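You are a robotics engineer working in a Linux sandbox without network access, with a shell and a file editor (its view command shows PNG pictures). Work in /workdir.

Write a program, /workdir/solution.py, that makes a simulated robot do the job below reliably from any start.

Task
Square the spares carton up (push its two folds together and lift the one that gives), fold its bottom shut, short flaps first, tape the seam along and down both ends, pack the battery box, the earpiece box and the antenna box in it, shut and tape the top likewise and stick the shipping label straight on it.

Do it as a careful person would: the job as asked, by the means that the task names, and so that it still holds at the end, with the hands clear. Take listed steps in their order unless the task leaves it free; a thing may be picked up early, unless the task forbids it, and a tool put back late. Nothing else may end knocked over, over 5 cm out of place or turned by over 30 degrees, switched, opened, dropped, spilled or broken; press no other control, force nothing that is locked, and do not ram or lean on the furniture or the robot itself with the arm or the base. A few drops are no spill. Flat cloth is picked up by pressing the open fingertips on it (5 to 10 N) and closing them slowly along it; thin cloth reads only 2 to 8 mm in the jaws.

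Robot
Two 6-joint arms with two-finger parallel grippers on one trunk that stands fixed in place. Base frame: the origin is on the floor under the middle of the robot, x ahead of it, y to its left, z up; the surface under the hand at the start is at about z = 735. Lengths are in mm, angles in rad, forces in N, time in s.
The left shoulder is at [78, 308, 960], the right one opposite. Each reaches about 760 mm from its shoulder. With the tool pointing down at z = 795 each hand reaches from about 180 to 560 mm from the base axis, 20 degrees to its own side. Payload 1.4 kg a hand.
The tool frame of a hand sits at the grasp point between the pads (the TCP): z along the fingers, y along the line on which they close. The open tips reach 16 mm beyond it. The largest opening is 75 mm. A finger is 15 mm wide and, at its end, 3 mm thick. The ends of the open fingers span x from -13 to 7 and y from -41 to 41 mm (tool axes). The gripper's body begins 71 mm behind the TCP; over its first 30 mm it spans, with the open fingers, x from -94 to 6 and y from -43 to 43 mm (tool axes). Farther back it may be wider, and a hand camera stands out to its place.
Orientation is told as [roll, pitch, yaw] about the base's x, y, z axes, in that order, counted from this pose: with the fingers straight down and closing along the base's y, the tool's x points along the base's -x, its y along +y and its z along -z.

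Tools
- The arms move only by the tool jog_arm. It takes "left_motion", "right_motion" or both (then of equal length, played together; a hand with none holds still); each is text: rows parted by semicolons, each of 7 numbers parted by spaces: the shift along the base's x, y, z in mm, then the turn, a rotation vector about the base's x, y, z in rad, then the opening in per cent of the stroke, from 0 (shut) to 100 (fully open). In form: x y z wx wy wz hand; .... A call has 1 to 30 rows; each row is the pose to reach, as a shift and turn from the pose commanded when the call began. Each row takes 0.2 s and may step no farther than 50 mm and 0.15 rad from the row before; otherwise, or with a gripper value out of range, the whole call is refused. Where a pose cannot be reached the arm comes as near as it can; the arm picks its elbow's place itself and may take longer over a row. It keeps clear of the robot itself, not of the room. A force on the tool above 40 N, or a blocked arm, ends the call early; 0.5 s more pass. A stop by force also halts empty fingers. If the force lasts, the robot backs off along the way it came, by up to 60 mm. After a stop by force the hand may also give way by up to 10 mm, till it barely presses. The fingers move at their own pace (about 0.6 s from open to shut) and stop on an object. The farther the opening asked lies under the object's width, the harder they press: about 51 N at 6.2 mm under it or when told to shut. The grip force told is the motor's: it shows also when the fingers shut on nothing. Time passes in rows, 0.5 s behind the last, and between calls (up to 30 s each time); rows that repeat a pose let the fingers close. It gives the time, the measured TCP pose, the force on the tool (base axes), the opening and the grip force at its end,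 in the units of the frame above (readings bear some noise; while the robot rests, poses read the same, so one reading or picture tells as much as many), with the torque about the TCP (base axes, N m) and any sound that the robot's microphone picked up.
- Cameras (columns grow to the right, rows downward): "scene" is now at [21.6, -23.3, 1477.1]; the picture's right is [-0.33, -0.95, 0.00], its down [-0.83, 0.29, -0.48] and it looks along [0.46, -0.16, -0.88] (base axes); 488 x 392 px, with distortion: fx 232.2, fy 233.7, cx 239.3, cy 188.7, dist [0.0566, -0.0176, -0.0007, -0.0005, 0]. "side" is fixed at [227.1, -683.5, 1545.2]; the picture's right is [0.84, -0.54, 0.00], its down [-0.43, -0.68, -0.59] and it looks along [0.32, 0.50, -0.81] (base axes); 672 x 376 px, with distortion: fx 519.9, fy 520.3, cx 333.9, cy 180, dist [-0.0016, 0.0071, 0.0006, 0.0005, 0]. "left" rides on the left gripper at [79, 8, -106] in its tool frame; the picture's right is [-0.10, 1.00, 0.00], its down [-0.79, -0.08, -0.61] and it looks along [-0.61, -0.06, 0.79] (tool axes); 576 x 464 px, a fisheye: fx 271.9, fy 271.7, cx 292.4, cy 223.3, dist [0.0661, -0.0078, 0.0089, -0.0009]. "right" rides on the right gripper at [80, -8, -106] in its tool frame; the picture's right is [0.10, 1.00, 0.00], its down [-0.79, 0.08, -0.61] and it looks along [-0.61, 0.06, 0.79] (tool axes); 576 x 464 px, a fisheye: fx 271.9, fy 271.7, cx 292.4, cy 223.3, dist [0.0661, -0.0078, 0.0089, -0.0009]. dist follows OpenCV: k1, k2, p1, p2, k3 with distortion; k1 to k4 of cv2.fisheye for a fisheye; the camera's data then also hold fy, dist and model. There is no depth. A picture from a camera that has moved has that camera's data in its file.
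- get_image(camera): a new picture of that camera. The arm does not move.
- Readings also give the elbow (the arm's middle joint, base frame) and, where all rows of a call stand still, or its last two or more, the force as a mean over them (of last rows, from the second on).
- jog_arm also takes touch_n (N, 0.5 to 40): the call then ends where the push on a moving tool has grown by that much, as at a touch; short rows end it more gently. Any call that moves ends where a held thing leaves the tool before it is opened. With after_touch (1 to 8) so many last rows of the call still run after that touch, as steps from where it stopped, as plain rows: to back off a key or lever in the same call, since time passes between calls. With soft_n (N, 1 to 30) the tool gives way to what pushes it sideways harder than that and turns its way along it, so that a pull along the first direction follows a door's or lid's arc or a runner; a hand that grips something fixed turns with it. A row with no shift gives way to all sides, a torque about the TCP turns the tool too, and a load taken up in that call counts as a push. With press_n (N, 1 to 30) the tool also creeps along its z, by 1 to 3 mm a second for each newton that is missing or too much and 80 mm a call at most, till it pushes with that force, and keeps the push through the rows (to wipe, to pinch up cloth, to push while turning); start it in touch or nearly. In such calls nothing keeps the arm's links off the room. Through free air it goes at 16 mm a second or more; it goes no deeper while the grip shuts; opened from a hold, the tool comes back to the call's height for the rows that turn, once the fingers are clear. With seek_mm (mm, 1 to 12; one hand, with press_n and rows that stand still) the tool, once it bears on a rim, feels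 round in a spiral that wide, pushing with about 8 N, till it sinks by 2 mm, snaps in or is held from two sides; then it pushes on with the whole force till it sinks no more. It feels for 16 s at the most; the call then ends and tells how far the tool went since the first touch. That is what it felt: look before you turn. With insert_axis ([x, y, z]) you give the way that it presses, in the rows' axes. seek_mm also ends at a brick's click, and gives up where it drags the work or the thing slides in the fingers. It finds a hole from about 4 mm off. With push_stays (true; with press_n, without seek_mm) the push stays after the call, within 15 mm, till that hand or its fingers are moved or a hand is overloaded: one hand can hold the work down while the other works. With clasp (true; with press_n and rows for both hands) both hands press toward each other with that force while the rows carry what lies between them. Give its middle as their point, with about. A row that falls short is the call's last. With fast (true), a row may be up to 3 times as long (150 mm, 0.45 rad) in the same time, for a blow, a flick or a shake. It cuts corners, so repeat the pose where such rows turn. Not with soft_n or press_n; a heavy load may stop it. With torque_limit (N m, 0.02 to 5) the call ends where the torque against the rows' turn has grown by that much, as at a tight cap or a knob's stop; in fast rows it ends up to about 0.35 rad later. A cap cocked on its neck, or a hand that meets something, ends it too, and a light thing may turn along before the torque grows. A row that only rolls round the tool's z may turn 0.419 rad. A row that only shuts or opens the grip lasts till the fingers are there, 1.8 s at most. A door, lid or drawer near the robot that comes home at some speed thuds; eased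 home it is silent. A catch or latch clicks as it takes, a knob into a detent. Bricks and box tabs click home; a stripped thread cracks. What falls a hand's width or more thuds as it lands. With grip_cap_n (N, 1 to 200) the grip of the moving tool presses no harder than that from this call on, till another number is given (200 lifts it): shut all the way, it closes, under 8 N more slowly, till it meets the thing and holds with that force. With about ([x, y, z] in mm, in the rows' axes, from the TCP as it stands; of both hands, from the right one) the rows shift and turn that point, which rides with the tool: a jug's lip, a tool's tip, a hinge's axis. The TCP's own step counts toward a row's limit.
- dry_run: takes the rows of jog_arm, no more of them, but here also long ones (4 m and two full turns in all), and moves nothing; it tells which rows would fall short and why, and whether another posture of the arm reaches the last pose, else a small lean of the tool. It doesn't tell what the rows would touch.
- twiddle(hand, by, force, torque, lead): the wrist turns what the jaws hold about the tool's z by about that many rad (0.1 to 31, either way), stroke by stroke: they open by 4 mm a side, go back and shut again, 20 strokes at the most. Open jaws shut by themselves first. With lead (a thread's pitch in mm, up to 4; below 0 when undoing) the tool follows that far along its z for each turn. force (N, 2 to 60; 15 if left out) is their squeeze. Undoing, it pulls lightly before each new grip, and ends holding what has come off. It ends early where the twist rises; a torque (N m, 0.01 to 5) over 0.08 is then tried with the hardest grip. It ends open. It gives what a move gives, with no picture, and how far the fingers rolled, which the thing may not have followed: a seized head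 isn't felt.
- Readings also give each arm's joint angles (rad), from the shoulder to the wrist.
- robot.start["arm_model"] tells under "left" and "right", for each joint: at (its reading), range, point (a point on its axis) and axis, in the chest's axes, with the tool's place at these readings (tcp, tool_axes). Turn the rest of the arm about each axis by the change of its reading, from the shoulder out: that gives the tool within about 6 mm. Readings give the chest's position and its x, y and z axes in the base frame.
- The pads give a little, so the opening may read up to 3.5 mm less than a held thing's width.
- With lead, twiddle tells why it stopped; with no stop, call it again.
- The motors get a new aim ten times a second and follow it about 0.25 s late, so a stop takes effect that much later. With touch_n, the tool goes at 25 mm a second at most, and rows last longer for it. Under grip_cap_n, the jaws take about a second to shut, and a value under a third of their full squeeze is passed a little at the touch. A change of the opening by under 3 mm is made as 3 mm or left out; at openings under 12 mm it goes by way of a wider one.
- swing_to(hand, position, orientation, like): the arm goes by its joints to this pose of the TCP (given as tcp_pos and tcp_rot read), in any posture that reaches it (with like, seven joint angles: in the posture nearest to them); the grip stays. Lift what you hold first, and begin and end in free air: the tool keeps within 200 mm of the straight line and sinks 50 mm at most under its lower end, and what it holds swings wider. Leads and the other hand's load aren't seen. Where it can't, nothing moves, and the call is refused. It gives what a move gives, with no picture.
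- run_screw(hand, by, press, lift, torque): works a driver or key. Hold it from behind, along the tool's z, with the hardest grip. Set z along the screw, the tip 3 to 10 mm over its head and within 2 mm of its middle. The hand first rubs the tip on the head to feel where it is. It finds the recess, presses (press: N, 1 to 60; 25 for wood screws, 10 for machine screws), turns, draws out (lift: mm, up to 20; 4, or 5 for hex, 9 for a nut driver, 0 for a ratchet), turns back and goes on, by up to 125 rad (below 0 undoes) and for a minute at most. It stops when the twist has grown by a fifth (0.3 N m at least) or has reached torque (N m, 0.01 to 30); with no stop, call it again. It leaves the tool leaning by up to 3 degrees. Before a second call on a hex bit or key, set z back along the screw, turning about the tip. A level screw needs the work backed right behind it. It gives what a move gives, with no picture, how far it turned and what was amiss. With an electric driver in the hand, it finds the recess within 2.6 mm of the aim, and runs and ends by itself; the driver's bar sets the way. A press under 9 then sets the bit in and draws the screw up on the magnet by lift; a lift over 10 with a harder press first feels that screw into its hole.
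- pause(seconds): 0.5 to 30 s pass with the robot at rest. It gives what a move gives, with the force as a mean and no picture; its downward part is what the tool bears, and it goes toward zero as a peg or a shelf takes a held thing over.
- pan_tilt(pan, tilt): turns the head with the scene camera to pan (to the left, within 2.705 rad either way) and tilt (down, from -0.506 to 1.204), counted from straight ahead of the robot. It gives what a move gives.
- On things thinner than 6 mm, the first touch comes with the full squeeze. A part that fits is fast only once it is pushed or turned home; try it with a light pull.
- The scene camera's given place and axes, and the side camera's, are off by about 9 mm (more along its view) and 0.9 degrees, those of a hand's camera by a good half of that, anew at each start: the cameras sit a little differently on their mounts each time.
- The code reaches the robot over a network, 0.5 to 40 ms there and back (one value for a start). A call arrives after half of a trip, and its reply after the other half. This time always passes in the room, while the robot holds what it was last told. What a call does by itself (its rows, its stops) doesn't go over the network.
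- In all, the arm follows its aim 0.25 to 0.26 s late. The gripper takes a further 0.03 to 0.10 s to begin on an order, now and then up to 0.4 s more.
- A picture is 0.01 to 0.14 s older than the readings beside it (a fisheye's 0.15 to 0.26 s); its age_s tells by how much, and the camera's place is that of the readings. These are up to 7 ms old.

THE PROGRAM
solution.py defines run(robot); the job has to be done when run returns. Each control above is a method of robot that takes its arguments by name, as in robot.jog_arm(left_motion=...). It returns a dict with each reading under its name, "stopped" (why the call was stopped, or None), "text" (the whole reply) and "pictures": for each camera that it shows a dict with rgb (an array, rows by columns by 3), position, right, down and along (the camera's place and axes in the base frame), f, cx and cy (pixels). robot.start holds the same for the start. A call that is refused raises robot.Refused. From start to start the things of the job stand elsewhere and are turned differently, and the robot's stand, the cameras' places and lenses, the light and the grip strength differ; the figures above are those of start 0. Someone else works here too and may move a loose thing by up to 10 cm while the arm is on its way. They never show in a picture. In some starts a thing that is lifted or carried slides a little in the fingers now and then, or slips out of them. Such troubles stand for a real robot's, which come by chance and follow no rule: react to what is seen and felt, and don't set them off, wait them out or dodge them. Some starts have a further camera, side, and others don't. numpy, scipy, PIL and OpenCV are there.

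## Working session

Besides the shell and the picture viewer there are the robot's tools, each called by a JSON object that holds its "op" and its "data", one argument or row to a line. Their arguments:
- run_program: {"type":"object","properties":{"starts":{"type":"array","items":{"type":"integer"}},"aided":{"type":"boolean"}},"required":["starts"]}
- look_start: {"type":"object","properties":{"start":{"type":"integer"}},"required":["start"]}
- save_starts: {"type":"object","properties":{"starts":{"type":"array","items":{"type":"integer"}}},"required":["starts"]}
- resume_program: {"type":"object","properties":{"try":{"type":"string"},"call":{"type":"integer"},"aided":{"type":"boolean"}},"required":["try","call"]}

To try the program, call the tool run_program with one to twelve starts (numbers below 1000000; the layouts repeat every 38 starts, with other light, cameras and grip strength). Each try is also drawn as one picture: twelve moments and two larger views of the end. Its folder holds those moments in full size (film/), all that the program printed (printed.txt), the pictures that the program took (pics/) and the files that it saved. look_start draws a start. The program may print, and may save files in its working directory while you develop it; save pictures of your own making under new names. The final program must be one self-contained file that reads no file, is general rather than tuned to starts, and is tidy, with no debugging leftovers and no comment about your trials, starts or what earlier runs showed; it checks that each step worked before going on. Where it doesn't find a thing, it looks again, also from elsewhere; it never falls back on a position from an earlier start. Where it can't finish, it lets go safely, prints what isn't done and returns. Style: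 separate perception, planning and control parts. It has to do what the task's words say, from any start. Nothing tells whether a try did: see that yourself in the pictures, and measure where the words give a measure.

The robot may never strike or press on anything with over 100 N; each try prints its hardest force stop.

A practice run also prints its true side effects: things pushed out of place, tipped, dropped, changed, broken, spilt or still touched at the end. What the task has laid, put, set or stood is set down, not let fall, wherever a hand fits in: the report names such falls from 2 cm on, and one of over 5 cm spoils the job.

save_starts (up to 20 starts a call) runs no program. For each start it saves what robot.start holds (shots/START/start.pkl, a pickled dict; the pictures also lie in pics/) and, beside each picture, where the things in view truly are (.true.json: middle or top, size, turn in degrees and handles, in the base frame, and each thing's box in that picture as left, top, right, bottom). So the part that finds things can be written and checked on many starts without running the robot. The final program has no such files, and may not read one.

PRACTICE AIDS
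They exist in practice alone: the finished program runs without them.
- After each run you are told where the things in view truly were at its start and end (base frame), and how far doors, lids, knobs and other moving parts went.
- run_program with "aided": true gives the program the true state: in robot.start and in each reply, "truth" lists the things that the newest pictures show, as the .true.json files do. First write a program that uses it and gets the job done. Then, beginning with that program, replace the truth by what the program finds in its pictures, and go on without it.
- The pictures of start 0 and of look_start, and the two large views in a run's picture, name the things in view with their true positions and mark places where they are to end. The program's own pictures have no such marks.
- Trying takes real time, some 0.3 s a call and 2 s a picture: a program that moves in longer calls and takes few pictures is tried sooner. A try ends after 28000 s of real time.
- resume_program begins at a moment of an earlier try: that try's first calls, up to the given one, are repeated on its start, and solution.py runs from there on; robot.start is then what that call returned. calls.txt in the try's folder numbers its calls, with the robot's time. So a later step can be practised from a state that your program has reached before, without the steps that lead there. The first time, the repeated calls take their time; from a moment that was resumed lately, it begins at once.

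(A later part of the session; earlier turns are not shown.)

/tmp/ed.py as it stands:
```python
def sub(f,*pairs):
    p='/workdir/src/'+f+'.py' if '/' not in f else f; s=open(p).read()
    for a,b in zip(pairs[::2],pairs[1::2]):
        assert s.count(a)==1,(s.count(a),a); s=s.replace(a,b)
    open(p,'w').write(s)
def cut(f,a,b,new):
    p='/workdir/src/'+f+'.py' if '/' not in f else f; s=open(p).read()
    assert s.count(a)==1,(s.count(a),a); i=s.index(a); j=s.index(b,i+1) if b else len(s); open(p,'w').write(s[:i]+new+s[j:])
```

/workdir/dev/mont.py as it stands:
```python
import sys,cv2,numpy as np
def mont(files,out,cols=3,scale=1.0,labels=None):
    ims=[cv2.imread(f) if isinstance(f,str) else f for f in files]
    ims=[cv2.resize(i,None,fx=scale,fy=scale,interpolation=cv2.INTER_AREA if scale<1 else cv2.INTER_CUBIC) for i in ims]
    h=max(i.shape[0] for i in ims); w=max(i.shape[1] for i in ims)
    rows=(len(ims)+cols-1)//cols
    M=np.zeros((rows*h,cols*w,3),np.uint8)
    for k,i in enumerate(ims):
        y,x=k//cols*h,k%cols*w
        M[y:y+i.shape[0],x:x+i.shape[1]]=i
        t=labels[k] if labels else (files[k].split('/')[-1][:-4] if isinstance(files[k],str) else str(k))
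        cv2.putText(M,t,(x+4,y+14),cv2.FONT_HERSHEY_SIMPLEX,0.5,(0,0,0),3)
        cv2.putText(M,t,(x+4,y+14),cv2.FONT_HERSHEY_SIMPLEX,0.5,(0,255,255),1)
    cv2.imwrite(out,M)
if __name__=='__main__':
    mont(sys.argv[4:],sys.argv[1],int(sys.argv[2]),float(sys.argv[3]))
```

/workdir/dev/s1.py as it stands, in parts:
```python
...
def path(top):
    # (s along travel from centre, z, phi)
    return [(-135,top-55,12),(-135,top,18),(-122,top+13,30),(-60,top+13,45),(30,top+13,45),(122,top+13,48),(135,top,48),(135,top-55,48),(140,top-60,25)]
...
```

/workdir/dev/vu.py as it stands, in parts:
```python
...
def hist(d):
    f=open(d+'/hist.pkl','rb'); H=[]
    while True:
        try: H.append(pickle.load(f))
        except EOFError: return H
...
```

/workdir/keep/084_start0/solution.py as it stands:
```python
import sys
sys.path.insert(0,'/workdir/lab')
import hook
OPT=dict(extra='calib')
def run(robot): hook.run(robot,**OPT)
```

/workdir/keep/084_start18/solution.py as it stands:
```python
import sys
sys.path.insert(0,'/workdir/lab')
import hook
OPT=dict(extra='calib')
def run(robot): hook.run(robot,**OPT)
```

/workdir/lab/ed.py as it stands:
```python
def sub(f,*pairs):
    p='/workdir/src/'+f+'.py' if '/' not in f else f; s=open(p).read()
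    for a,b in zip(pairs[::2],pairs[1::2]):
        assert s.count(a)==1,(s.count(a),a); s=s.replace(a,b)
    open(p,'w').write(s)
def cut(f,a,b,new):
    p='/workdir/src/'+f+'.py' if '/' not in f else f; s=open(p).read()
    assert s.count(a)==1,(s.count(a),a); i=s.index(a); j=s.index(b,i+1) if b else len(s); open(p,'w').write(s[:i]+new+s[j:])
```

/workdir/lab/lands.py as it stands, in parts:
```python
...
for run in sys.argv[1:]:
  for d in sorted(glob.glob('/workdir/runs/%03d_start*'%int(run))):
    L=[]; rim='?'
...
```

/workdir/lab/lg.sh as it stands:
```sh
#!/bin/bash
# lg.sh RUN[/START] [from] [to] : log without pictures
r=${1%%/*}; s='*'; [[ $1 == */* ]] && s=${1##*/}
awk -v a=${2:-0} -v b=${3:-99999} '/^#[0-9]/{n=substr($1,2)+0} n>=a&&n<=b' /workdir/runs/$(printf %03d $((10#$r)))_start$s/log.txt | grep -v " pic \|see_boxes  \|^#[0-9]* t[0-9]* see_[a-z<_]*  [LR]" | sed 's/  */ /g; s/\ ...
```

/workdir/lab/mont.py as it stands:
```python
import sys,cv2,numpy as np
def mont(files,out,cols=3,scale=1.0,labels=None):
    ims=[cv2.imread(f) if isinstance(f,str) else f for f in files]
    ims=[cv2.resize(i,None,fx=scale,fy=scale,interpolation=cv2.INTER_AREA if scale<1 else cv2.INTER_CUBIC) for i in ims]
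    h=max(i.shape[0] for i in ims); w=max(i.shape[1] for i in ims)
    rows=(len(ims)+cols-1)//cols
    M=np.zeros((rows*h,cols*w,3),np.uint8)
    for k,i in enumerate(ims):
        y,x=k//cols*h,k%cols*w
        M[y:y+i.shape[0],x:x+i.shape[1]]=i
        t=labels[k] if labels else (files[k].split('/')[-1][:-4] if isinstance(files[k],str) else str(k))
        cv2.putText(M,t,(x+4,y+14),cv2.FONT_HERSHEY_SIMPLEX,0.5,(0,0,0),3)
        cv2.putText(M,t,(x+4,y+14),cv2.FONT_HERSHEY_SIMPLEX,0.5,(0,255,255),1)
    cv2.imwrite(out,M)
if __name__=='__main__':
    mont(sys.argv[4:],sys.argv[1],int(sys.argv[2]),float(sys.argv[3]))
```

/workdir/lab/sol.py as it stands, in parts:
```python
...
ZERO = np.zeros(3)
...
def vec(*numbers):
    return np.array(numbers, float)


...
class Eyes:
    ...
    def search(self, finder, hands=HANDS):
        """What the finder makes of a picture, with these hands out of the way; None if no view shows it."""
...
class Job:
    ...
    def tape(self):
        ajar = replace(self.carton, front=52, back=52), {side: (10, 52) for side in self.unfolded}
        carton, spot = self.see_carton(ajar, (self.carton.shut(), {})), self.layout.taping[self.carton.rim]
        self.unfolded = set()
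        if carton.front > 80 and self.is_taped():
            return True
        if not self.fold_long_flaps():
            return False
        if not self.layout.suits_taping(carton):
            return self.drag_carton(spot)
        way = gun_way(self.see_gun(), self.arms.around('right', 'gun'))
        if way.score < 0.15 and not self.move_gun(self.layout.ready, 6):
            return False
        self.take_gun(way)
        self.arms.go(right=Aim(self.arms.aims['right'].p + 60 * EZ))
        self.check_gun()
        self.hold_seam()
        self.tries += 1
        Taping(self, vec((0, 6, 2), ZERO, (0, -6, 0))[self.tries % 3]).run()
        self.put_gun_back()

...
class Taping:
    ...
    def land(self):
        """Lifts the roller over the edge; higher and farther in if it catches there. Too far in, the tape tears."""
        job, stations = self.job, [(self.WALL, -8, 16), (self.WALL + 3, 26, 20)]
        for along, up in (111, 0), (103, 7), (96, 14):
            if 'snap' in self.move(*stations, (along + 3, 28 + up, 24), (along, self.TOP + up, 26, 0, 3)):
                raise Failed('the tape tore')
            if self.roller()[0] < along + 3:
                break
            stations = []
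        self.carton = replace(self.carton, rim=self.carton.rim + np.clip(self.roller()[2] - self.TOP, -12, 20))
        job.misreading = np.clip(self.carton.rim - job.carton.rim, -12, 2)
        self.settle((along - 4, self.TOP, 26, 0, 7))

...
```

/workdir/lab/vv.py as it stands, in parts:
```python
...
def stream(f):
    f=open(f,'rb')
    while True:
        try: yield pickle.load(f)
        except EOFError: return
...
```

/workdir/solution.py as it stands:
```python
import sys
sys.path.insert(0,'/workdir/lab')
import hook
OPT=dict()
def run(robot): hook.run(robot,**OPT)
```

```bash
cd /workdir && export OMP_NUM_THREADS=1 PYTHONPATH=$PYTHONPATH:lab:tmp && python3 lab/build.py final && cp solution.py keep/solution_136.py && rm -rf tmp/src_136 && cp -r src tmp/src_136; python3 lab/longs.py 136 | grep -A3 "^[BU][bf]"; grep -h MEM runs/136_*/log.txt | awk '{k=$4; if($2>m[k]) m[k]=$2} END{for(k in m) print m[k],k}' | sort -n -r | head -4; for d in runs/136_*; do echo $d $(grep "^==" $d/log.txt | awk '{print $2}' | uniq -c | awk '{printf "%s:%s ",$2,$1}'); done; W=150 lab/lg.sh 136/3990 222 236
```

```text
3089 lines; 0 long
unused globals: []
Bb 12
          mean  -1  79  30  64  67   1 |  23  70  21  63  44  -6 |  48  62  15  63  17   1 |  90  47   3  72 -32   2 |  90  62  -1  63 -87   2
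            sd   0   3   2   3   1   1 |   5   3   2   3   6   2 |  11   5   3   2  14   4 |   0   3   2   3   1   1 |   0   1   2   2   6   1
 136/3990  197  -1  77  30  61  67   0 |  17  71  23  61  51  -9 |  28  68  21  61  41  -8 |  90  49   2  69 -32   2 |  90  63  -2  60 -89   2
--
Bf 12
          mean  -1  78  25 -67  65   2 |  23  69  17 -67  42  -6 |  48  62  11 -68  16   0 |  72  48   0 -73 -14  -3 |  90  62  -1 -67 -86  -3
            sd   0   2   2   3   1   1 |   3   2   2   3   3   1 |   9   4   2   3  11   3 |   5   2   2   4   6   2 |   0   2   2   4  11   2
 136/3990  207  -1  77  27 -69  66   3 |  22  69  17 -70  43  -7 |  44  63  12 -70  20  -2 |  70  48   0 -73 -10  -3 |  90  64  -1 -67 -91  -3
--
Ub 12
          mean  -2  79  29  67  67   0 |  35  65  19  66  30   0 |  58  56  12  67   4   0 |  90  44   3  79 -32   0 |  90  58  -1  70 -82   0
            sd   1   2   2   5   2   0 |   8   5   1   6  10   0 |   6   5   2   6   8   0 |   1   2   2   5   2   0 |   0   2   2   6  10   0
 136/3990  482  -1  77  31  64  65   0 |  31  66  20  63  35   0 |  58  55  14  63   5   0 |  90  41   3  75 -33   0 |  90  56  -2  67 -89   0
--
Uf 12
          mean  -2  78  26 -66  66   0 |  39  63  15 -66  24   0 |  63  51   6 -70  -4   0 |  68  45   1 -73  -9  -1 |  90  63  -1 -69 -77  -1
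            sd   1   2   2   5   2   0 |   7   4   1   4   9   1 |   3   4   2   5   4   1 |   3   3   2   4   3   1 |   0   4   2   6  12   1
 136/3990  492  -2  79  24 -66  67   0 |  38  65  15 -67  25  -2 |  64  52   7 -69  -4  -2 |  66  48   2 -73  -7  -2 |  90  66  -1 -70 -90  -2
234 grip_box<slide_box
231 meet_folds<raise_wall
231 drag<square_up
230 sight<run
runs/136_start3990 0:1 1:2 2:5 3:2 4:7 5:5 6:3 7:4 8:6 9:2 10:2 11:2 END:1
runs/136_start3991 0:1 1:2 2:6 3:2 4:6 5:2 6:3 7:4 8:7 9:2 10:2 11:2 END:1
runs/136_start3992 0:1 1:2 2:5 3:2 4:6 5:2 6:3 7:4 8:6 9:2 10:2 11:2 END:1
runs/136_start3993 0:1 1:3 2:7 3:2 4:7 5:4 6:3 7:4 8:6 9:2 10:2 11:3 END:1
runs/136_start3994 0:1 1:2 2:4 3:2 4:6 5:2 6:3 7:4 8:7 9:2 10:2 11:2 END:1
runs/136_start3995 0:1 1:2 2:6 3:2 4:7 5:2 6:3 7:4 8:6 9:2 10:2 11:2 END:1
runs/136_start3996 0:1 1:2 2:4 3:2 4:6 5:2 6:3 7:4 8:6 9:2 10:2 11:2 END:1
runs/136_start3997 0:1 1:2 2:5 3:2 4:6 5:2 6:3 7:4 8:7 9:2 10:2 11:2 END:1
runs/136_start3998 0:1 1:2 2:6 3:2 4:6 5:2 6:3 7:4 8:6 9:2 10:2 11:2 END:1
runs/136_start3999 0:1 1:2 2:6 3:2 4:8 5:2 6:3 7:4 8:6 9:2 10:2 11:2 END:1
runs/136_start4024 0:1 1:2 2:5 3:2 4:7 5:2 6:3 7:4 8:7 9:2 10:3 11:2 END:1
runs/136_start4025 0:1 1:2 2:4 3:2 4:6 5:2 6:3 7:4 8:7 9:2 10:2 11:2 END:1
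#222 t458 take_gun R[423 -654 760] F[-2 2 0] w22.0 
#223 t459 take_gun R[424 -652 783] F[-5 8 -2] w22.0 
#224 t460 tape R[425 -651 844] F[1 0 -5] w22.0 | 489 -188 -43.0 B sk0.0 LRFB ? 88 53 ?
#225 t465 hold_seam L[415 -134 1027] F[-2 3 -1] w74.9 | 490 -188 -43.0 B sk0.0 LRFB 90 88 53 53
#227 t467 hold_seam L[413 -140 959] F[1 0 9] w74.9 | 490 -188 -43.0 B sk0.0 LRFB 90 89 80 81
#228 t468 hold_seam L[410 -136 942] F[-1 1 18] w74.7 | 490 -188 -43.0 B sk0.0 LRFB 90 90 90 90
#229 t471 sight R[476 -571 949] F[-1 0 0] STOP stopped in row 3 (right hand): the held thing left the tool; the commanded pose is now the measured one
#230 t478 sight R[540 -246 1195] F[-5 1 -4] 
#231 t479 sight R[551 -237 1199] F[-1 0 0] 
!! Trouble: the tape gun's handle is not between the fingers.
#232 t481 let_go L[423 -146 980] F[-4 5 0] w74.9 R[553 -237 1240] F[1 0 -2] | 490 -190 -43.0 B sk-0.3 LRFB 90 88 60 66
#233 t482 free L[423 -146 981] F[0 1 0] w74.9 | 490 -190 -43.0 B sk-0.3 LRFB 90 88 59 65
#234 t484 free L[391 -118 1001] F[2 -2 0] w74.9 | 484 -186 -42.0 B sk0.0 LRFB 90 88 53 53
#235 t485 free L[380 -104 1065] F[1 0 -2] w74.9 
#236 t488 free L[330 383 1014] F[-2 -2 -2] w74.9 
```

```bash
cd /workdir && export OMP_NUM_THREADS=1 PYTHONPATH=$PYTHONPATH:lab:tmp && W=190 lab/lg.sh 136/3990 237 292 | grep -v "free L\|SEE carton" | cut -c1-170; grep -l "left the tool" runs/1[0-3]*/log.txt | while read f; do grep -H "left the tool" $f | cut -c6-90; done; python3 - <<'E'
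from vv import *
for n,f,kw,st,who in stream('runs/136_start3990/hist.pkl'):
    if n in (222,224,228,229,230,257,258,259,260): print(n,f,who,st['right_width'],st['right_grip_force'],st.get('heard'),st['right_tcp_pos'],[ (t['centre'],t.get('tilt')) for t in st.get('truth',[]) if 'gun' in t['name']])
E
```

```text
#237 t489 free swing_to L[329 383 1014] F[-1 -1 -1] w74.9 
#238 t491 free R[520 -266 1216] F[-3 3 -4] 
#239 t492 free R[506 -275 1283] F[0 1 1] 
#240 t495 free R[301 -538 999] F[0 1 -1] | 484 -187 -42.0 B sk0.0 LRFB 90 88 53 ?
#241 t496 free swing_to R[300 -539 997] F[1 -1 1] 
== 5 tape the bottom @241 t496 cpu49 real556
 SEE gun 461 -628 43.7 | true 455 -634 44.0
 SEE gun 461 -628 43.6 | true 455 -634 44.0
#245 t500 drag R[397 -749 808] F[-4 4 1] | wall [426.0, -251.0, 871.0] -42.0
#247 t501 drag R[398 -751 777] F[0 1 1] 
#248 t502 drag R[398 -751 777] F[0 0 2] 
#249 t504 drag R[374 -736 779] F[3 -3 1] 
#250 t505 drag R[350 -710 780] F[2 -3 0] 
#251 t506 drag R[344 -700 803] F[1 -1 -3] 
== 5 tape the bottom @251 t506 cpu50 real566
 SEE gun 454 -619 21.0 | true 446 -624 20.0
#255 t515 take_gun R[410 -655 831] F[-1 2 1] w44.6 | 484 -187 -42.0 B sk0.0 LRFB ? 88 53 ?
#257 t516 take_gun R[409 -656 761] F[-1 2 1] w44.6 | 484 -187 -42.0 B sk0.0 LRFB ? ? ? ?
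#258 t518 take_gun R[409 -657 760] F[-2 0 0] w22.0 
#259 t519 take_gun R[410 -655 784] F[-3 7 -3] w22.0 
#260 t520 tape R[423 -658 867] F[1 -2 -1] STOP stopped in row 3 (right hand): the held thing left the tool; the commanded pose is now the measured one {'stopped in row 3 
#261 t521 tape R[424 -656 866] F[-3 5 0] 
!! Trouble: the tape gun's handle is not between the fingers.
#262 t522 let_go R[437 -656 888] F[-1 3 -2] 
#263 t524 free R[408 -660 915] F[-1 4 -1] 
#264 t525 free R[402 -662 994] F[-2 5 -1] | wall [426.0, -251.0, 871.0] -42.0
#265 t530 free R[299 -540 998] F[-2 2 -3] | 484 -187 -42.0 B sk0.0 LRFB 90 88 53 ?
#266 t530 free swing_to R[300 -540 998] F[0 -1 0] 
== 5 tape the bottom @266 t530 cpu50 real584
#267 t531 see_carton swing_to L[329 383 1014] F[-1 -1 -1] w74.9 
 SEE gun 454 -636 21.4 | true 446 -640 21.0
#270 t536 take_gun R[411 -671 832] F[2 -2 0] w45.5 | 484 -187 -42.0 B sk0.0 LRFB ? ? ? ?
#272 t538 take_gun R[410 -674 762] F[0 0 1] w45.5 
#273 t539 take_gun R[411 -673 760] F[-1 2 0] w22.0 
#274 t540 take_gun R[412 -671 784] F[4 -6 -7] w22.0 
#275 t542 tape R[413 -670 843] F[4 -7 -6] w22.0 
#276 t546 hold_seam L[408 -135 1028] F[2 -3 1] w74.9 | 484 -186 -42.0 B sk0.0 LRFB 90 88 53 53
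#278 t548 hold_seam L[408 -138 958] F[-3 2 8] w74.9 | 484 -186 -42.0 B sk0.0 LRFB 90 89 81 81
#279 t549 hold_seam L[402 -136 942] F[0 1 17] w74.7 | 484 -186 -42.0 B sk0.0 LRFB 90 90 90 90
#280 t557 sight R[509 -328 1161] F[3 -1 -1] w22.0 
#281 t559 sight R[542 -236 1161] F[-6 0 -8] w22.0 
 ROLLER read [92.3 2.7 49. ] seen [93.6 -2.4 50.4] true [87. -2.5 55.4] [13.4 2. -1.2]
#284 t562 move R[593 -289 1054] F[3 -1 -3] w22.0 
 aim [161.5 -54. 14. ] read [163. -8. -53.] F [-0. 0. -0.] true [159. -5. -52.] [13. 3. -0.] 
#285 t563 move R[586 -282 1051] F[6 -2 -2] w22.0 
 aim [152.5 -54. 14. ] read [153. -8. -55.] F [-0. -0. 0.] true [149. -4. -55.] [13. 3. -0.] 
#286 t564 move R[572 -270 1054] F[5 -6 -5] w22.0 | 483 -185 -42.0 B sk0.0 LRFB 90 90 90 90
 aim [136.5 -52. 14. -6.5] read [131. -7. -52.] F [-6. -0. -0.] true [136. -4. -50.] [13. 3. -1.] 
#288 t566 move R[570 -265 1071] F[4 -4 -5] w22.0 {'heard': 'rip'} | 480 -182 -42.0 B sk0.0 LRFB 90 90 90 90
 aim [136.5 -30. 15. -6.5] read [128. -7. -36.] F [-6. -1. 1.] true [136. -3. -34.] [13. 3. -1.] rip
#290 t567 move R[570 -265 1091] F[3 -5 -6] w22.0 | 480 -181 -42.0 B sk0.0 LRFB 90 90 90 90
 aim [136.5 -12. 15. -6.5] read [125. -10. -15.] F [-6. -0. 1.] true [134. -7. -13.] [13. 2. 1.] 
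#292 t568 move R[570 -262 1099] F[2 -4 -5] w22.0 | 479 -181 -42.0 B sk0.0 LRFB 90 90 90 90
 aim [136.5 -8. 15. -6.5] read [124. -8. -8.] F [-6. 0. 0.] true [135. -4. -7.] [13. 2. 1.] 
102_start25/log.txt:#324 t604 put_box<pack  L[ 421 -163  787] F[ 4 -4 -1] w25.2 STOP 
104_start3/log.txt:#72 t90 take_gun<move_gun  R[ 556 -658  810] F[-4  4  0] w0.0 STOP
104_start3/log.txt:#371 t683 put_box<pack  L[ 476 -114  794] F[-2  2  0] w24.4 STOP s
106_start1/log.txt:#320 t598 take_box<pack  L[351 113 836] F[ 0 -2 -1] w27.8 STOP sto
106_start31/log.txt:#555 t1090 put_gun<move_gun  R[ 585 -580  810] F[ 0 -1  0] w0.0 S
106_start4/log.txt:#384 t691 take_box<pack  L[438 273 842] F[-1  0  0] w0.0 STOP stop
109_start11/log.txt:#224 t451 tape  R[ 425 -647  867] F[ 1 -2  0] w0.0 STOP stopped i
109_start23/log.txt:#375 t709 take_box<pack  L[393 264 838] F[-1  0  0] w0.0 STOP sto
109_start62/log.txt:#225 t450 sight<run  R[ 444 -612  952] F[0 0 0] w0.0 STOP stopped
109_start9/log.txt:#594 t1122 peel_label<label  L[586 100 831] F[0 0 0] w6.8 STOP sto
113_start135/log.txt:#392 t714 take_box<pack  L[546  81 835] F[ 2 -1  0] w0.0 STOP st
136_start3990/log.txt:#229 t471 sight<run  R[ 476 -571  949] F[-1  0  0] w0.0 STOP st
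136_start3990/log.txt:#260 t520 tape  R[ 423 -658  867] F[ 1 -2 -1] w0.0 STOP stopped
222 jog_arm take_gun<tape 22.0 50.7 None [423.2, -653.8, 759.8] [([449.0, -612.0, 764.0], 0)]
224 jog_arm tape 22.0 50.4 None [425.2, -651.2, 843.6] [([450.0, -611.0, 847.0], 1)]
228 jog_arm hold_seam<tape 22.0 51.0 None [425.2, -651.2, 843.3] [([450.0, -611.0, 847.0], 1)]
229 jog_arm sight<run 0.0 39.0 None [475.9, -571.0, 949.4] [([455.0, -634.0, 764.0], 0)]
230 jog_arm sight<run 0.0 39.8 None [539.9, -246.0, 1195.2] []
257 jog_arm take_gun<tape 44.6 0.2 None [409.2, -656.2, 760.9] [([446.0, -624.0, 764.0], 0)]
258 jog_arm take_gun<tape 22.0 51.0 None [409.2, -656.6, 760.4] [([446.0, -623.0, 764.0], 0)]
259 jog_arm take_gun<tape 22.0 51.2 None [410.3, -655.1, 783.6] [([446.0, -621.0, 787.0], 0)]
260 jog_arm tape 0.0 39.4 None [423.1, -658.2, 866.6] [([446.0, -640.0, 764.0], 0)]
```

```bash
cd /workdir && export OMP_NUM_THREADS=1 PYTHONPATH=$PYTHONPATH:lab:tmp && python3 lab/tapes.py 136 | cut -c1-170; grep "TAPED" runs/136_start3993/log.txt | head -9 | tr '\n' ' '; echo; awk '/^== 10/{p=1} /^== 11/{p=0} p' runs/136_start4024/log.txt | grep "==\|peel\|drag" | cut -c1-100 | head -20
```

```text
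136/3990 #283 B climb 0mm 0° -4/-50 -3/-34 -7/-13 -4/-7 | top -25..2 | down 1mm 0° -8/-22 -6/-40 -3/-55 -3/-56  snap38 
136/3990 #517 U climb 1mm 1° 3/-41 2/-33 -1/-14 0/-9 | top -17..3 | down 1mm 0° -4/-23 0/-38 0/-43 1/-43  snap41 
136/3991 #241 B climb 12mm 3° -12/-57 -8/-56 -5/-56 -3/-43 -2/-19 | top -18..1 | down 3mm 0° -2/-18 0/-32 0/-49 2/-53  snap41 
136/3991 #487 U climb 0mm 0° 0/-41 1/-31 0/-12 0/-7 | top -15..2 | down 0mm 0° -1/-18 2/-35 3/-42 3/-43  snap41 
136/3992 #223 B climb 2mm 1° -1/-58 -1/-39 -2/-15 0/-8 | top -16..3 | down 1mm 0° 0/-18 1/-33 3/-53 2/-52  snap41 
136/3992 #456 U climb 1mm 0° 1/-42 1/-32 2/-13 2/-8 | top -23..1 | down 0mm 0° -6/-19 -3/-34 -2/-39 -2/-40  snap38 
136/3993 #269 B climb 1mm 0° 5/-54 8/-36 9/-16 8/-10 | top -26..1 | down 1mm 1° -8/-20 -5/-34 -3/-50 -5/-54  snap26 snap41 
136/3993 #344 B climb 0mm 0° -2/-49 1/-34 3/-10 3/-6 | top -25..0 | down 1mm 0° -11/-21 -8/-33 -6/-53 -5/-55  snap41 
136/3993 #577 U climb 0mm 0° 0/-42 0/-33 -2/-17 -1/-12 | top -25..-1 | down 0mm 0° -7/-20 -5/-35 -4/-42 -2/-42  snap41 
136/3994 #213 B climb 1mm 0° -3/-48 -2/-34 -2/-10 0/-2 | top -26..3 | down 3mm 0° -18/-20 -13/-36 -8/-54 -6/-57  snap38 
136/3994 #455 U climb 1mm 0° -2/-39 -2/-33 -4/-14 -7/-8 | top -31..-2 | down 1mm 1° -15/-20 -10/-35 -8/-42 -6/-44  snap38 
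136/3995 #255 B climb 28mm 10° -13/-53 -9/-52 -3/-53 -10/-36 -4/-27 | top -29..0 | down 2mm 0° -7/-23 -3/-37 -1/-55 0/-57  snap41 
136/3995 #493 U climb 0mm 0° 2/-39 5/-30 5/-13 5/-7 | top -17..2 | down 0mm 0° -5/-24 -1/-38 1/-45 1/-45  snap38 
136/3996 #207 B climb 1mm 0° 1/-47 0/-33 0/-11 1/-6 | top -22..0 | down 1mm 0° -9/-21 -3/-34 -1/-52 1/-54  snap38 
136/3996 #441 U climb 0mm 0° 1/-43 1/-36 1/-16 1/-10 | top -22..2 | down 0mm 0° -7/-22 -1/-37 1/-43 3/-44  snap38 
136/3997 #223 B climb 0mm 0° 4/-55 -1/-40 2/-16 1/-10 | top -9..7 | down 3mm 0° 0/-23 4/-35 6/-52 7/-55  snap41 
136/3997 #464 U climb 5mm 0° 5/-38 2/-30 1/-10 1/-8 | top -11..5 | down 4mm 0° -3/-24 2/-36 4/-41 4/-43  snap38 
136/3998 #235 B climb 2mm 0° -4/-44 -6/-27 -1/-3 -1/2 | top -30..-1 | down 1mm 0° -18/-23 -14/-38 -8/-54 -7/-57  snap38 
136/3998 #469 U climb 0mm 0° -3/-38 -3/-31 -3/-10 -5/-8 | top -29..-2 | down 1mm 0° -16/-25 -11/-40 -9/-44 -4/-47  snap41 snap35 
136/3999 #257 B climb 1mm 0° 4/-47 2/-30 1/-13 1/-6 | top -29..0 | down 4mm 0° -15/-22 -8/-38 -3/-54 -2/-60  snap38 
136/3999 #490 U climb 2mm 0° 0/-39 -2/-33 -3/-14 -3/-9 | top -20..4 | down 2mm 0° -4/-21 -1/-37 1/-43 2/-44  snap41 
136/4024 #227 B climb 2mm 0° -2/-58 -3/-40 1/-14 1/-9 | top -18..3 | down 2mm 0° 9/-23 11/-26 8/-59 8/-60  snap44 snap41 
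136/4024 #468 U climb 1mm 0° 2/-43 2/-32 3/-10 2/-9 | top -19..3 | down 0mm 0° -5/-23 1/-38 2/-42 2/-41  snap41 
136/4025 #214 B climb 0mm 0° -4/-58 -3/-38 -2/-18 -1/-12 | top -15..1 | down 3mm 0° -11/-21 -4/-32 2/-51 4/-57  snap38 
136/4025 #456 U climb 2mm 0° -6/-44 -5/-39 -5/-17 -5/-12 | top -20..0 | down 2mm 0° -15/-22 -8/-34 -4/-40 0/-42  snap38 
   TAPED (-115.5, 0, 4) 1.0    TAPED (-123.5, 0, -6) 1.0    TAPED (123.5, 0, -6) 0.725    TAPED (-115.5, 0, 4) 1.0    TAPED (-123.5, 0, -6) 1.0    TAPED (123.5, 0, -6) 0.75    TAPED (-115.5, 0, 4) 1.0    TAPED (-123.5, 0, -6) 1.0    TAPED (123.5, 0, -6) 1.0 
== 10 stick the label on @515 t1028 cpu76 real1183
#520 t1036 drag<drag_carton  L[442 -96 899] F[ 5 -3  0] w0.0   | 480 -186 -43.0 U sk-2.1 LRFB 90 90 
#521 t1039 drag<drag_carton  R[ 501 -268  889] F[-6 -1  0] w0.0   
#522 drag<drag_carton pic scene
#523 t1040 drag<drag_carton  L[441 -97 869] F[2 0 1] w0.0 R[ 501 -267  862] F[5 0 0] w0.0   
#524 t1041 drag<drag_carton  L[440 -95 863] F[-2  1  4] w0.0 R[ 496 -267  857] F[4 0 4] w0.0   
#525 t1042 drag<drag_carton  L[ 438 -106  864] F[-4  7  5] w0.0 R[ 497 -279  856] F[2 2 4] w0.0   | 
#526 t1043 drag<drag_carton  L[ 438 -117  864] F[-5  6  5] w0.0 R[ 496 -291  856] F[0 3 4] w0.0   | 
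#527 t1044 drag<drag_carton  L[ 438 -127  864] F[-2  7  4] w0.0 R[ 496 -300  856] F[5 1 4] w0.0   | 
#528 t1044 drag<drag_carton  L[ 438 -136  864] F[-5  7  5] w0.0 R[ 495 -310  856] F[0 2 4] w0.0   | 
#529 t1046 drag<drag_carton  L[ 442 -136  892] F[ 0  1 -2] w0.0 R[ 496 -307  884] F[ 5 -1 -1] w0.0  
== 10 stick the label on @529 t1046 cpu77 real1199
#535 t1056 peel_label<label  L[516   4 832] F[-3  2  2] w21.9   | 478 -222 -44.0 U sk-2.1 LRFB 90 90
#536 t1057 peel_label<label  L[537  13 826] F[-1  1  1] w21.9   
#537 t1059 peel_label<label  L[554  20 826] F[-2  2  2] w21.9   
#538 t1061 peel_label<label  L[556  18 836] F[-2  0  2] w0.3   
#539 t1066 peel_label<label  L[465 -19 922] F[ 1  0 -1] w0.3   
== 10 stick the label on @545 t1088 cpu79 real1258
```

```bash
cd /workdir && export OMP_NUM_THREADS=1 PYTHONPATH=$PYTHONPATH:lab:tmp && cat > lab/walls.py <<'E'
"""walls.py RUN..: the roller on the right wall against the verdict"""
from vv import *
rows=[]
for run in sys.argv[1:]:
  for d in sorted(glob.glob('/workdir/runs/%03d_start*'%int(run))):
    L=[]; rim='?'
    if not os.path.exists(d+'/log.txt'): continue
    for l in open(d+'/log.txt'):
        m=re.search(r'\| (-?\d+) (-?\d+) (-?[\d.]+) ([BU]) sk(\S+)',l)
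        if 'ROLLER' in l: L=[]
        if m and l[0]=='#': rim=m[4]; sk=m[5]
        m=re.search(r'aim \[(.*?)\] read \[(.*?)\] F \[(.*?)\] true \[(.*?)\] \[(.*?)\]',l)
        if m: L.append([np.array(x.split(),float) for x in m.groups()]+['S' if 'snap' in l else 'r' if 'rip' in l else ''])
        if ('TAPED (123.5' in l or 'tape tore' in l) and L:
            W=[x for x in L if len(x[0])>3 and x[0][3]<-3][-4:]; T=[x for x in L if len(x[0])>4 and x[0][0]>92]
            ok='TAPED' in l and float(l.split()[-1])
            if T: rows.append((np.mean([x[3][1] for x in W[-2:]]),ok,'%s %s sk%s '%(d[14:].replace('_start','/'),rim,sk)+' '.join('%d/%d%s'%(x[3][1],x[3][2],x[5]) for x in W)+' cant %d %d | '%tuple(W[-1][4][1:])+' '.join('%d/%d/%d%s'%(*x[3],x[5]) for x in T[:2])))
            L=[]
rows.sort()
print(len(rows),np.mean([r[0] for r in rows]),np.std([r[0] for r in rows]))
for r in rows:
    if abs(r[0])>5.4 or r[1]<0.85: print('%5.1f %4.2f'%r[:2],r[2])
E
python3 lab/walls.py $(seq 111 136)
```

```text
96 0.5416666666666666 3.8083424507549504
 -6.0 1.00 116/160 B sk-1.3 -9/-31 -5/-20 -5/-6r -7/-3 cant 0 -1 | 98/-6/17r 103/-4/17
 -6.0 1.00 116/160 U sk-1.4 -5/-38r -7/-30r -6/-12r -6/-8 cant 0 2 | 101/-9/17r 100/-8/17
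 -5.5 1.00 136/3990 B sk0.0 -4/-50 -3/-34r -7/-13 -4/-7 cant 2 1 | 103/2/18r 101/2/18r
 -5.5 1.00 136/3994 U sk0.9 -2/-39r -2/-33r -4/-14r -7/-8 cant -1 1 | 97/-3/17r 97/-5/17
  4.0 0.00 133/3033 B sk-0.8 5/-54 4/-38 3/-16r 5/-11 cant 3 1 | 100/3/18S
  5.5 1.00 116/157 B sk2.1 4/-50 4/-33r 6/-10 5/-4 cant 3 1 | 108/-4/18r 107/0/17r
  7.0 1.00 116/155 B sk-1.1 6/-52 8/-35 7/-12r 7/-5 cant 0 2 | 99/-2/17r 101/1/17
  8.0 1.00 111/17 B sk2.0 6/-62 7/-39r 8/-18r 8/-15 cant 3 1 | 118/-1/18r 116/0/18
  8.5 0.72 136/3993 B sk0.1 5/-54 8/-36 9/-16r 8/-10 cant 2 2 | 103/0/18 104/0/17S
  9.0 1.00 133/3033 B sk-0.8 5/-57 7/-36 9/-16r 9/-7 cant 4 3 | 110/3/21 105/-1/18r
 10.0 0.12 133/3033 B sk-0.8 11/-63 11/-44 10/-25r 10/-19 cant 3 2 | 108/6/19 102/3/18S
 12.5 0.72 133/3033 B sk-0.8 12/-55 13/-36 12/-18r 13/-8 cant 3 2 | 102/2/18 103/3/18S
 17.5 0.68 133/3033 B sk-0.8 14/-51 16/-33 16/-12 19/-8 cant 3 3 | 97/-2/18 97/-2/18r
```

```bash
cd /workdir && export OMP_NUM_THREADS=1 PYTHONPATH=$PYTHONPATH:lab:tmp && cat >> lab/walls.py <<'E'
for k in 'BU':
    v=[r[0] for r in rows if ' %s '%k in r[2]]; print(k,len(v),np.mean(v),np.std(v))
E
python3 lab/walls.py $(seq 111 136) | tail -2;  python3 lab/walls.py $(seq 95 110) | cut -c1-150
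```

```text
B 52 1.3461538461538463 4.391357838828333
U 44 -0.4090909090909091 2.680469614707822
147 2.1598639455782314 4.96689256479307
-10.5 1.00 109/37 B sk-0.4 -13/-58 -10/-40 -11/-14r cant -9 -2 | 117/3/19r 115/3/19
 -5.5 1.00 103/30 B sk-2.3 -2/-40r -6/-29 -7/-4r -4/-1 cant -1 0 | 91/-6/18r 98/1/18r
 -5.5 1.00 103/35 U sk0.3 -3/-44r -6/-35 -5/-17r cant 0 -1 | 105/-3/17r 105/-4/17
 -1.5 0.07 103/31 B sk-0.8 -1/-57 -1/-40 -2/-19r cant 1 1 | 106/-6/18S 105/-5/17
  2.0 0.05 103/31 B sk-0.8 0/-60 2/-41 2/-23r cant 3 2 | 106/-1/18S 107/0/18
  3.0 0.07 103/31 B sk-0.8 0/-58 2/-37 4/-17r cant 2 2 | 101/-5/18 102/-4/18S
  4.5 0.12 104/31 B sk1.2 4/-52 3/-35 6/-16r cant 3 3 | 112/2/18S 113/3/18
  5.5 0.07 103/31 B sk-0.8 7/-56 6/-41 5/-18r cant 1 2 | 106/-1/18S 106/-1/17
  5.5 0.12 103/31 B sk-0.8 10/-58 5/-38 6/-19r cant 1 2 | 102/-2/17S 103/-1/17
  5.5 1.00 097/0 U sk-0.6 5/-42r 5/-26r 6/-4r cant 1 1 | 104/0/17r 105/0/17
  6.0 1.00 097/5 U sk1.2 5/-45r 6/-35 6/-7r cant 2 -1 | 106/4/17r 107/5/17
  6.0 1.00 098/10 B sk0.7 7/-57 7/-37 5/-18r cant 1 2 | 105/1/17r 105/1/17
  6.0 1.00 098/11 U sk-0.6 6/-39r 6/-31r 6/-13r cant 1 1 | 104/-2/17r 107/0/17
  6.0 1.00 098/2 B sk-0.7 2/-52 5/-35r 7/-14 cant 0 0 | 105/1/17r 105/2/17
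  6.5 0.10 103/31 B sk-0.8 3/-59 7/-38 6/-18r cant 3 2 | 104/-5/18 106/-4/18S
  7.0 1.00 106/31 B sk0.1 7/-53 6/-38 5/-16r 9/-11 cant 2 3 | 108/-1/18 107/-1/18r
  8.0 0.10 104/31 B sk1.2 8/-59 7/-38 8/-19r 8/-14 cant 1 3 | 110/-6/17S 108/-5/17
  8.0 0.70 103/31 B sk-0.7 6/-55 7/-37 9/-15r cant 2 1 | 106/-3/18 107/-2/18S
  8.5 1.00 097/5 B sk1.2 9/-57 8/-32r 9/-7r cant 3 2 | 104/-1/18r 109/1/18r
  9.0 1.00 109/41 B sk-0.9 6/-53 8/-37 8/-12r 10/-7 cant 2 2 | 109/2/18 111/2/18r
 10.5 0.70 098/3 B sk-0.6 11/-56 11/-35 10/-14r cant 2 1 | 105/1/18 103/1/18S
 11.0 1.00 104/3 B sk-1.1 6/-54 8/-40 11/-16r 11/-9 cant 3 1 | 108/-2/18 109/-1/18r
 11.5 0.10 103/31 B sk-0.7 13/-57 12/-36 11/-17r cant 1 1 | 104/-2/18S 105/-1/17
 11.5 0.65 098/3 B sk-0.6 10/-57 11/-37 12/-18r cant 3 1 | 106/1/18S 107/2/18
 11.5 1.00 104/31 B sk1.2 8/-59 9/-41 11/-20r 12/-10r cant 2 4 | 109/-1/18r 109/0/17
 12.5 0.65 098/3 B sk-0.6 12/-55 12/-36 13/-15r cant 3 0 | 106/-1/18S 106/-2/18
 13.0 0.07 103/31 B sk-0.8 16/-59 14/-38 12/-17r cant 2 3 | 102/-4/18 105/0/18S
 13.0 0.65 098/3 B sk-0.6 11/-56 13/-38 13/-16r cant 4 1 | 105/0/18 105/1/18S
 13.0 0.68 098/3 B sk-0.6 12/-55 13/-38 13/-18r cant 3 3 | 103/0/18S 104/2/18
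 13.0 0.70 098/3 B sk-0.6 10/-55 13/-39 13/-19r cant 3 0 | 105/2/18S 106/2/18
 13.5 0.68 098/3 B sk-0.6 11/-54 13/-38 14/-18r cant 3 0 | 104/-2/18S 104/0/18
 14.0 0.03 098/3 B sk-0.6 9/-58 14/-39 14/-17r cant 2 2 | 107/2/18S 109/3/18
 14.0 0.70 098/3 B sk-0.6 12/-54 15/-38 13/-16r cant 3 2 | 103/1/18 103/2/18S
 15.0 0.10 103/31 B sk-0.8 16/-58 15/-39 15/-18 cant 3 2 | 105/2/18r 103/0/18
 15.5 0.10 104/31 B sk1.2 17/-52 15/-34 16/-16r cant 3 2 | 113/-2/18S 114/-3/18
 16.0 0.65 098/3 B sk-0.6 10/-53 16/-37 16/-18 cant 4 0 | 102/2/18 104/3/18r
B 91 3.208791208791209 5.624253764452284
U 56 0.45535714285714285 2.943328997365856
```

```bash
cd /workdir && export OMP_NUM_THREADS=1 PYTHONPATH=$PYTHONPATH:lab:tmp && python3 - <<'E'
from ed import *
sub('job','vec((0, 6, 2), ZERO, (0, -6, 0))[self.tries % 3]','vec((0, 4, 2), (0, -2.5, 0), (0, -8, 2))[self.tries % 3]')
E
python3 lab/build.py final && cp solution.py keep/solution_137.py && rm -rf tmp/src_137 && cp -r src tmp/src_137; python3 -c "print([x%38 for x in range(5026,5038)])"
```

```text
3089 lines; 0 long
unused globals: []
[10, 11, 12, 13, 14, 15, 16, 17, 18, 19, 20, 21]
```

{"op": "run_program", "data": {
  "starts": [5026,5027,5028,5029,5030,5031,5032,5033,5034,5035,5036,5037]
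}}

```text
start 5026: the program ran to its end; ended at 1107 s after 569 calls; force stops 0; side effects: none; picture: runs/137_start5026/film.png
truly, at the start (base frame, mm): spares carton middle [500.0, -145.0, 737.0], turned -90.0 degrees; battery box middle [395.0, 60.0, 749.0], turned 0.0 degrees; spares carton inside top [455.0, -145.0, 823.0], turned -90.0 degrees; earpiece box middle [520.0, 89.0, 751.0], turned 39.0 degrees; antenna box middle [380.0, 157.0, 748.0], turned -27.0 degrees; shipping label middle [650.0, 100.0, 810.0], turned -90.0 degrees; spares carton left bottom flap middle [410.0, -110.0, 744.0], turned to 0.0 degrees (shut 90.0, open 0.0); spares carton front bottom flap middle [406.0, -145.0, 737.0], turned to 0.0 degrees (shut 90.0, open 0.0); spares carton left wall middle [500.0, -110.0, 744.0], turned to 2.0 degrees (shut 90.0, open 0.0); spares carton back bottom flap middle [406.0, -315.0, 747.0], turned to 0.0 degrees (shut 90.0, open 0.0); spares carton back wall middle [500.0, -315.0, 747.0], turned to 178.0 degrees (shut 90.0, open 0.0); spares carton left top flap middle [590.0, -110.0, 744.0], turned to 0.0 degrees (shut 90.0, open 0.0); spares carton front top flap middle [594.0, -145.0, 737.0], turned to 0.0 degrees (shut 90.0, open 0.0); spares carton back top flap middle [594.0, -315.0, 747.0], turned to 0.0 degrees (shut 90.0, open 0.0)
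truly, at the end (base frame, mm): spares carton middle [539.0, -100.0, 787.0], turned -43.0 degrees; battery box middle [448.0, -215.0, 755.0], turned -44.0 degrees; spares carton inside top [479.0, -164.0, 743.0], turned -43.0 degrees; earpiece box middle [533.0, -133.0, 757.0], turned -43.0 degrees; antenna box middle [479.0, -164.0, 755.0], turned -43.0 degrees; shipping label middle [512.0, -130.0, 840.0], turned -134.0 degrees; red tape gun middle [515.0, -564.0, 764.0], turned 9.0 degrees; spares carton back wall middle [422.0, -229.0, 787.0], turned to 91.1 degrees (shut 90.0, open 0.0); spares carton back top flap middle [452.0, -198.0, 838.0], turned to 90.2 degrees (shut 90.0, open 0.0); spares carton right top flap middle [537.0, -219.0, 834.0], turned to 89.9 degrees (shut 90.0, open 0.0)
truly, parts that move: spares carton left bottom flap turns from 90 (shut) to 0 (open) degrees: 0 at the start, 0 to 146.9 on the way, 89.7 at the end; spares carton front bottom flap turns from 90 (shut) to 0 (open) degrees: 0 at the start, -0.5 to 90.3 on the way, 90 at the end; spares carton left wall turns from 90 (shut) to 0 (open) degrees: 2 at the start, 2 to 134.6 on the way, 88.9 at the end; spares carton back bottom flap turns from 90 (shut) to 0 (open) degrees: 0 at the start, -10.9 to 90.3 on the way, 90 at the end; spares carton back wall turns from 90 (shut) to 0 (open) degrees: 178 at the start, 45.4 to 178 on the way, 91.1 at the end; spares carton left top flap turns from 90 (shut) to 0 (open) degrees: 0 at the start, 0 to 156.3 on the way, 95.3 at the end; spares carton front top flap turns from 90 (shut) to 0 (open) degrees: 0 at the start, -2.3 to 90.4 on the way, 90.2 at the end; spares carton back top flap turns from 90 (shut) to 0 (open) degrees: 0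 at the start, -2.1 to 90.3 on the way, 90.2 at the end

start 5027: the program ran to its end; ended at 1183 s after 618 calls; force stops 0; side effects: none; picture: runs/137_start5027/film.png
truly, at the start (base frame, mm): spares carton middle [474.0, -201.0, 737.0], turned -92.0 degrees; battery box middle [440.0, -18.0, 749.0], turned 174.0 degrees; spares carton inside top [430.0, -199.0, 823.0], turned -92.0 degrees; earpiece box middle [542.0, 96.0, 751.0], turned 19.0 degrees; antenna box middle [455.0, 97.0, 748.0], turned -101.0 degrees; shipping label middle [636.0, 9.0, 810.0], turned -88.0 degrees; spares carton left bottom flap middle [386.0, -162.0, 744.0], turned to 0.0 degrees (shut 90.0, open 0.0); spares carton front bottom flap middle [380.0, -197.0, 737.0], turned to 0.0 degrees (shut 90.0, open 0.0); spares carton left wall middle [476.0, -166.0, 744.0], turned to 2.0 degrees (shut 90.0, open 0.0); spares carton back bottom flap middle [373.0, -367.0, 747.0], turned to 0.0 degrees (shut 90.0, open 0.0); spares carton right bottom flap middle [376.0, -402.0, 740.0], turned to -0.0 degrees (shut 90.0, open 0.0); spares carton back wall middle [467.0, -371.0, 747.0], turned to 178.0 degrees (shut 90.0, open 0.0); spares carton left top flap middle [565.0, -170.0, 744.0], turned to 0.0 degrees (shut 90.0, open 0.0); spares carton front top flap middle [568.0, -205.0, 737.0], turned to 0.0 degrees (shut 90.0, open 0.0); label feeder middle [662.0, 10.0, 772.0], turned -88.0 degrees; spares carton back top flap middle [561.0, -375.0, 747.0], turned to 0.0 degrees (shut 90.0, open 0.0)
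truly, at the end (base frame, mm): spares carton middle [542.0, -125.0, 787.0], turned -44.0 degrees; battery box middle [448.0, -236.0, 755.0], turned -45.0 degrees; spares carton inside top [481.0, -187.0, 743.0], turned -44.0 degrees; earpiece box middle [534.0, -157.0, 757.0], turned -42.0 degrees; antenna box middle [478.0, -186.0, 755.0], turned -44.0 degrees; shipping label middle [516.0, -149.0, 840.0], turned -138.0 degrees; red tape gun middle [569.0, -566.0, 764.0], turned 12.0 degrees; spares carton back wall middle [421.0, -250.0, 787.0], turned to 90.4 degrees (shut 90.0, open 0.0); spares carton back top flap middle [451.0, -219.0, 838.0], turned to 90.2 degrees (shut 90.0, open 0.0); spares carton right top flap middle [537.0, -242.0, 834.0], turned to 90.0 degrees (shut 90.0, open 0.0); spares carton right wall middle [568.0, -272.0, 787.0], turned to 89.6 degrees (shut 90.0, open 0.0); spares carton back bottom flap middle [451.0, -219.0, 737.0], turned to 90.0 degrees (shut 90.0, open 0.0)
truly, parts that move: spares carton left bottom flap turns from 90 (shut) to 0 (open) degrees: 0 at the start, -1.5 to 144.3 on the way, 89.7 at the end; spares carton front bottom flap turns from 90 (shut) to 0 (open) degrees: 0 at the start, -0.6 to 90.3 on the way, 90 at the end; spares carton left wall turns from 90 (shut) to 0 (open) degrees: 2 at the start, 2 to 135 on the way, 89.6 at the end; spares carton back bottom flap turns from 90 (shut) to 0 (open) degrees: 0 at the start, -10.7 to 90.3 on the way, 90 at the end; spares carton right bottom flap turns from 90 (shut) to 0 (open) degrees: -0 at the start, -0 to 142.2 on the way, 89.7 at the end; spares carton back wall turns from 90 (shut) to 0 (open) degrees: 178 at the start, 45 to 178 on the way, 90.4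 at the end; spares carton left top flap turns from 90 (shut) to 0 (open) degrees: 0 at the start, 0 to 145.5 on the way, 90 at the end; spares carton front top flap turns from 90 (shut) to 0 (open) degrees: 0 at the start, -2.4 to 90.3 on the way, 90.3 at the end

start 5028: the program ran to its end; ended at 1116 s after 575 calls; force stops 0; side effects: none; picture: runs/137_start5028/film.png
truly, at the start (base frame, mm): battery box middle [496.0, 35.0, 749.0], turned 48.0 degrees; spares carton inside top [418.0, -168.0, 823.0], turned -105.0 degrees; earpiece box middle [590.0, 124.0, 751.0], turned 93.0 degrees; antenna box middle [365.0, 77.0, 748.0], turned 159.0 degrees; shipping label middle [603.0, 3.0, 810.0], turned -95.0 degrees; spares carton left bottom flap middle [383.0, -123.0, 744.0], turned to 0.0 degrees (shut 90.0, open 0.0); spares carton front bottom flap middle [370.0, -156.0, 737.0], turned to 0.0 degrees (shut 90.0, open 0.0); spares carton back bottom flap middle [327.0, -320.0, 747.0], turned to 0.0 degrees (shut 90.0, open 0.0); spares carton left wall middle [470.0, -146.0, 744.0], turned to 2.0 degrees (shut 90.0, open 0.0); spares carton right bottom flap middle [322.0, -355.0, 740.0], turned to -0.0 degrees (shut 90.0, open 0.0); spares carton back wall middle [418.0, -344.0, 747.0], turned to 178.0 degrees (shut 90.0, open 0.0); spares carton right wall middle [409.0, -378.0, 740.0], turned to 2.0 degrees (shut 90.0, open 0.0); spares carton left top flap middle [557.0, -168.0, 744.0], turned to 0.0 degrees (shut 90.0, open 0.0); spares carton front top flap middle [552.0, -203.0, 737.0], turned to 0.0 degrees (shut 90.0, open 0.0); label feeder middle [629.0, 1.0, 772.0], turned -95.0 degrees; spares carton back top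 flap middle [509.0, -368.0, 747.0], turned to 0.0 degrees (shut 90.0, open 0.0)
truly, at the end (base frame, mm): spares carton middle [518.0, -115.0, 787.0], turned -44.0 degrees; battery box middle [425.0, -229.0, 755.0], turned 136.0 degrees; spares carton inside top [457.0, -178.0, 743.0], turned -44.0 degrees; earpiece box middle [511.0, -146.0, 757.0], turned 136.0 degrees; antenna box middle [460.0, -182.0, 755.0], turned 136.0 degrees; shipping label middle [492.0, -147.0, 840.0], turned -134.0 degrees; red tape gun middle [446.0, -611.0, 764.0], turned 7.0 degrees; spares carton back wall middle [399.0, -242.0, 787.0], turned to 91.0 degrees (shut 90.0, open 0.0); spares carton back top flap middle [429.0, -211.0, 838.0], turned to 90.2 degrees (shut 90.0, open 0.0); spares carton right top flap middle [515.0, -234.0, 834.0], turned to 90.0 degrees (shut 90.0, open 0.0); spares carton right wall middle [546.0, -263.0, 787.0], turned to 89.0 degrees (shut 90.0, open 0.0); spares carton back bottom flap middle [429.0, -211.0, 737.0], turned to 90.0 degrees (shut 90.0, open 0.0)
truly, parts that move: spares carton left bottom flap turns from 90 (shut) to 0 (open) degrees: 0 at the start, 0 to 147 on the way, 89.7 at the end; spares carton front bottom flap turns from 90 (shut) to 0 (open) degrees: 0 at the start, -0.6 to 90.3 on the way, 90 at the end; spares carton back bottom flap turns from 90 (shut) to 0 (open) degrees: 0 at the start, -11.5 to 90.3 on the way, 90 at the end; spares carton left wall turns from 90 (shut) to 0 (open) degrees: 2 at the start, 2 to 134.1 on the way, 89 at the end; spares carton right bottom flap turns from 90 (shut) to 0 (open) degrees: -0 at the start, -0 to 146.5 on the way, 89.7 at the end; spares carton back wall turns from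 90 (shut) to 0 (open) degrees: 178 at the start, 45.9 to 178 on the way, 91 at the end; spares carton right wall turns from 90 (shut) to 0 (open) degrees: 2 at the start, 2 to 134.1 on the way, 89 at the end; spares carton left top flap turns from 90 (shut) to 0 (open) degrees: 0 at the start, 0 to 148.8 on the way, 90.6 at the end

start 5029: the program ran to its end; ended at 750 s after 480 calls; force stops 0; side effects: none; picture: runs/137_start5029/film.png
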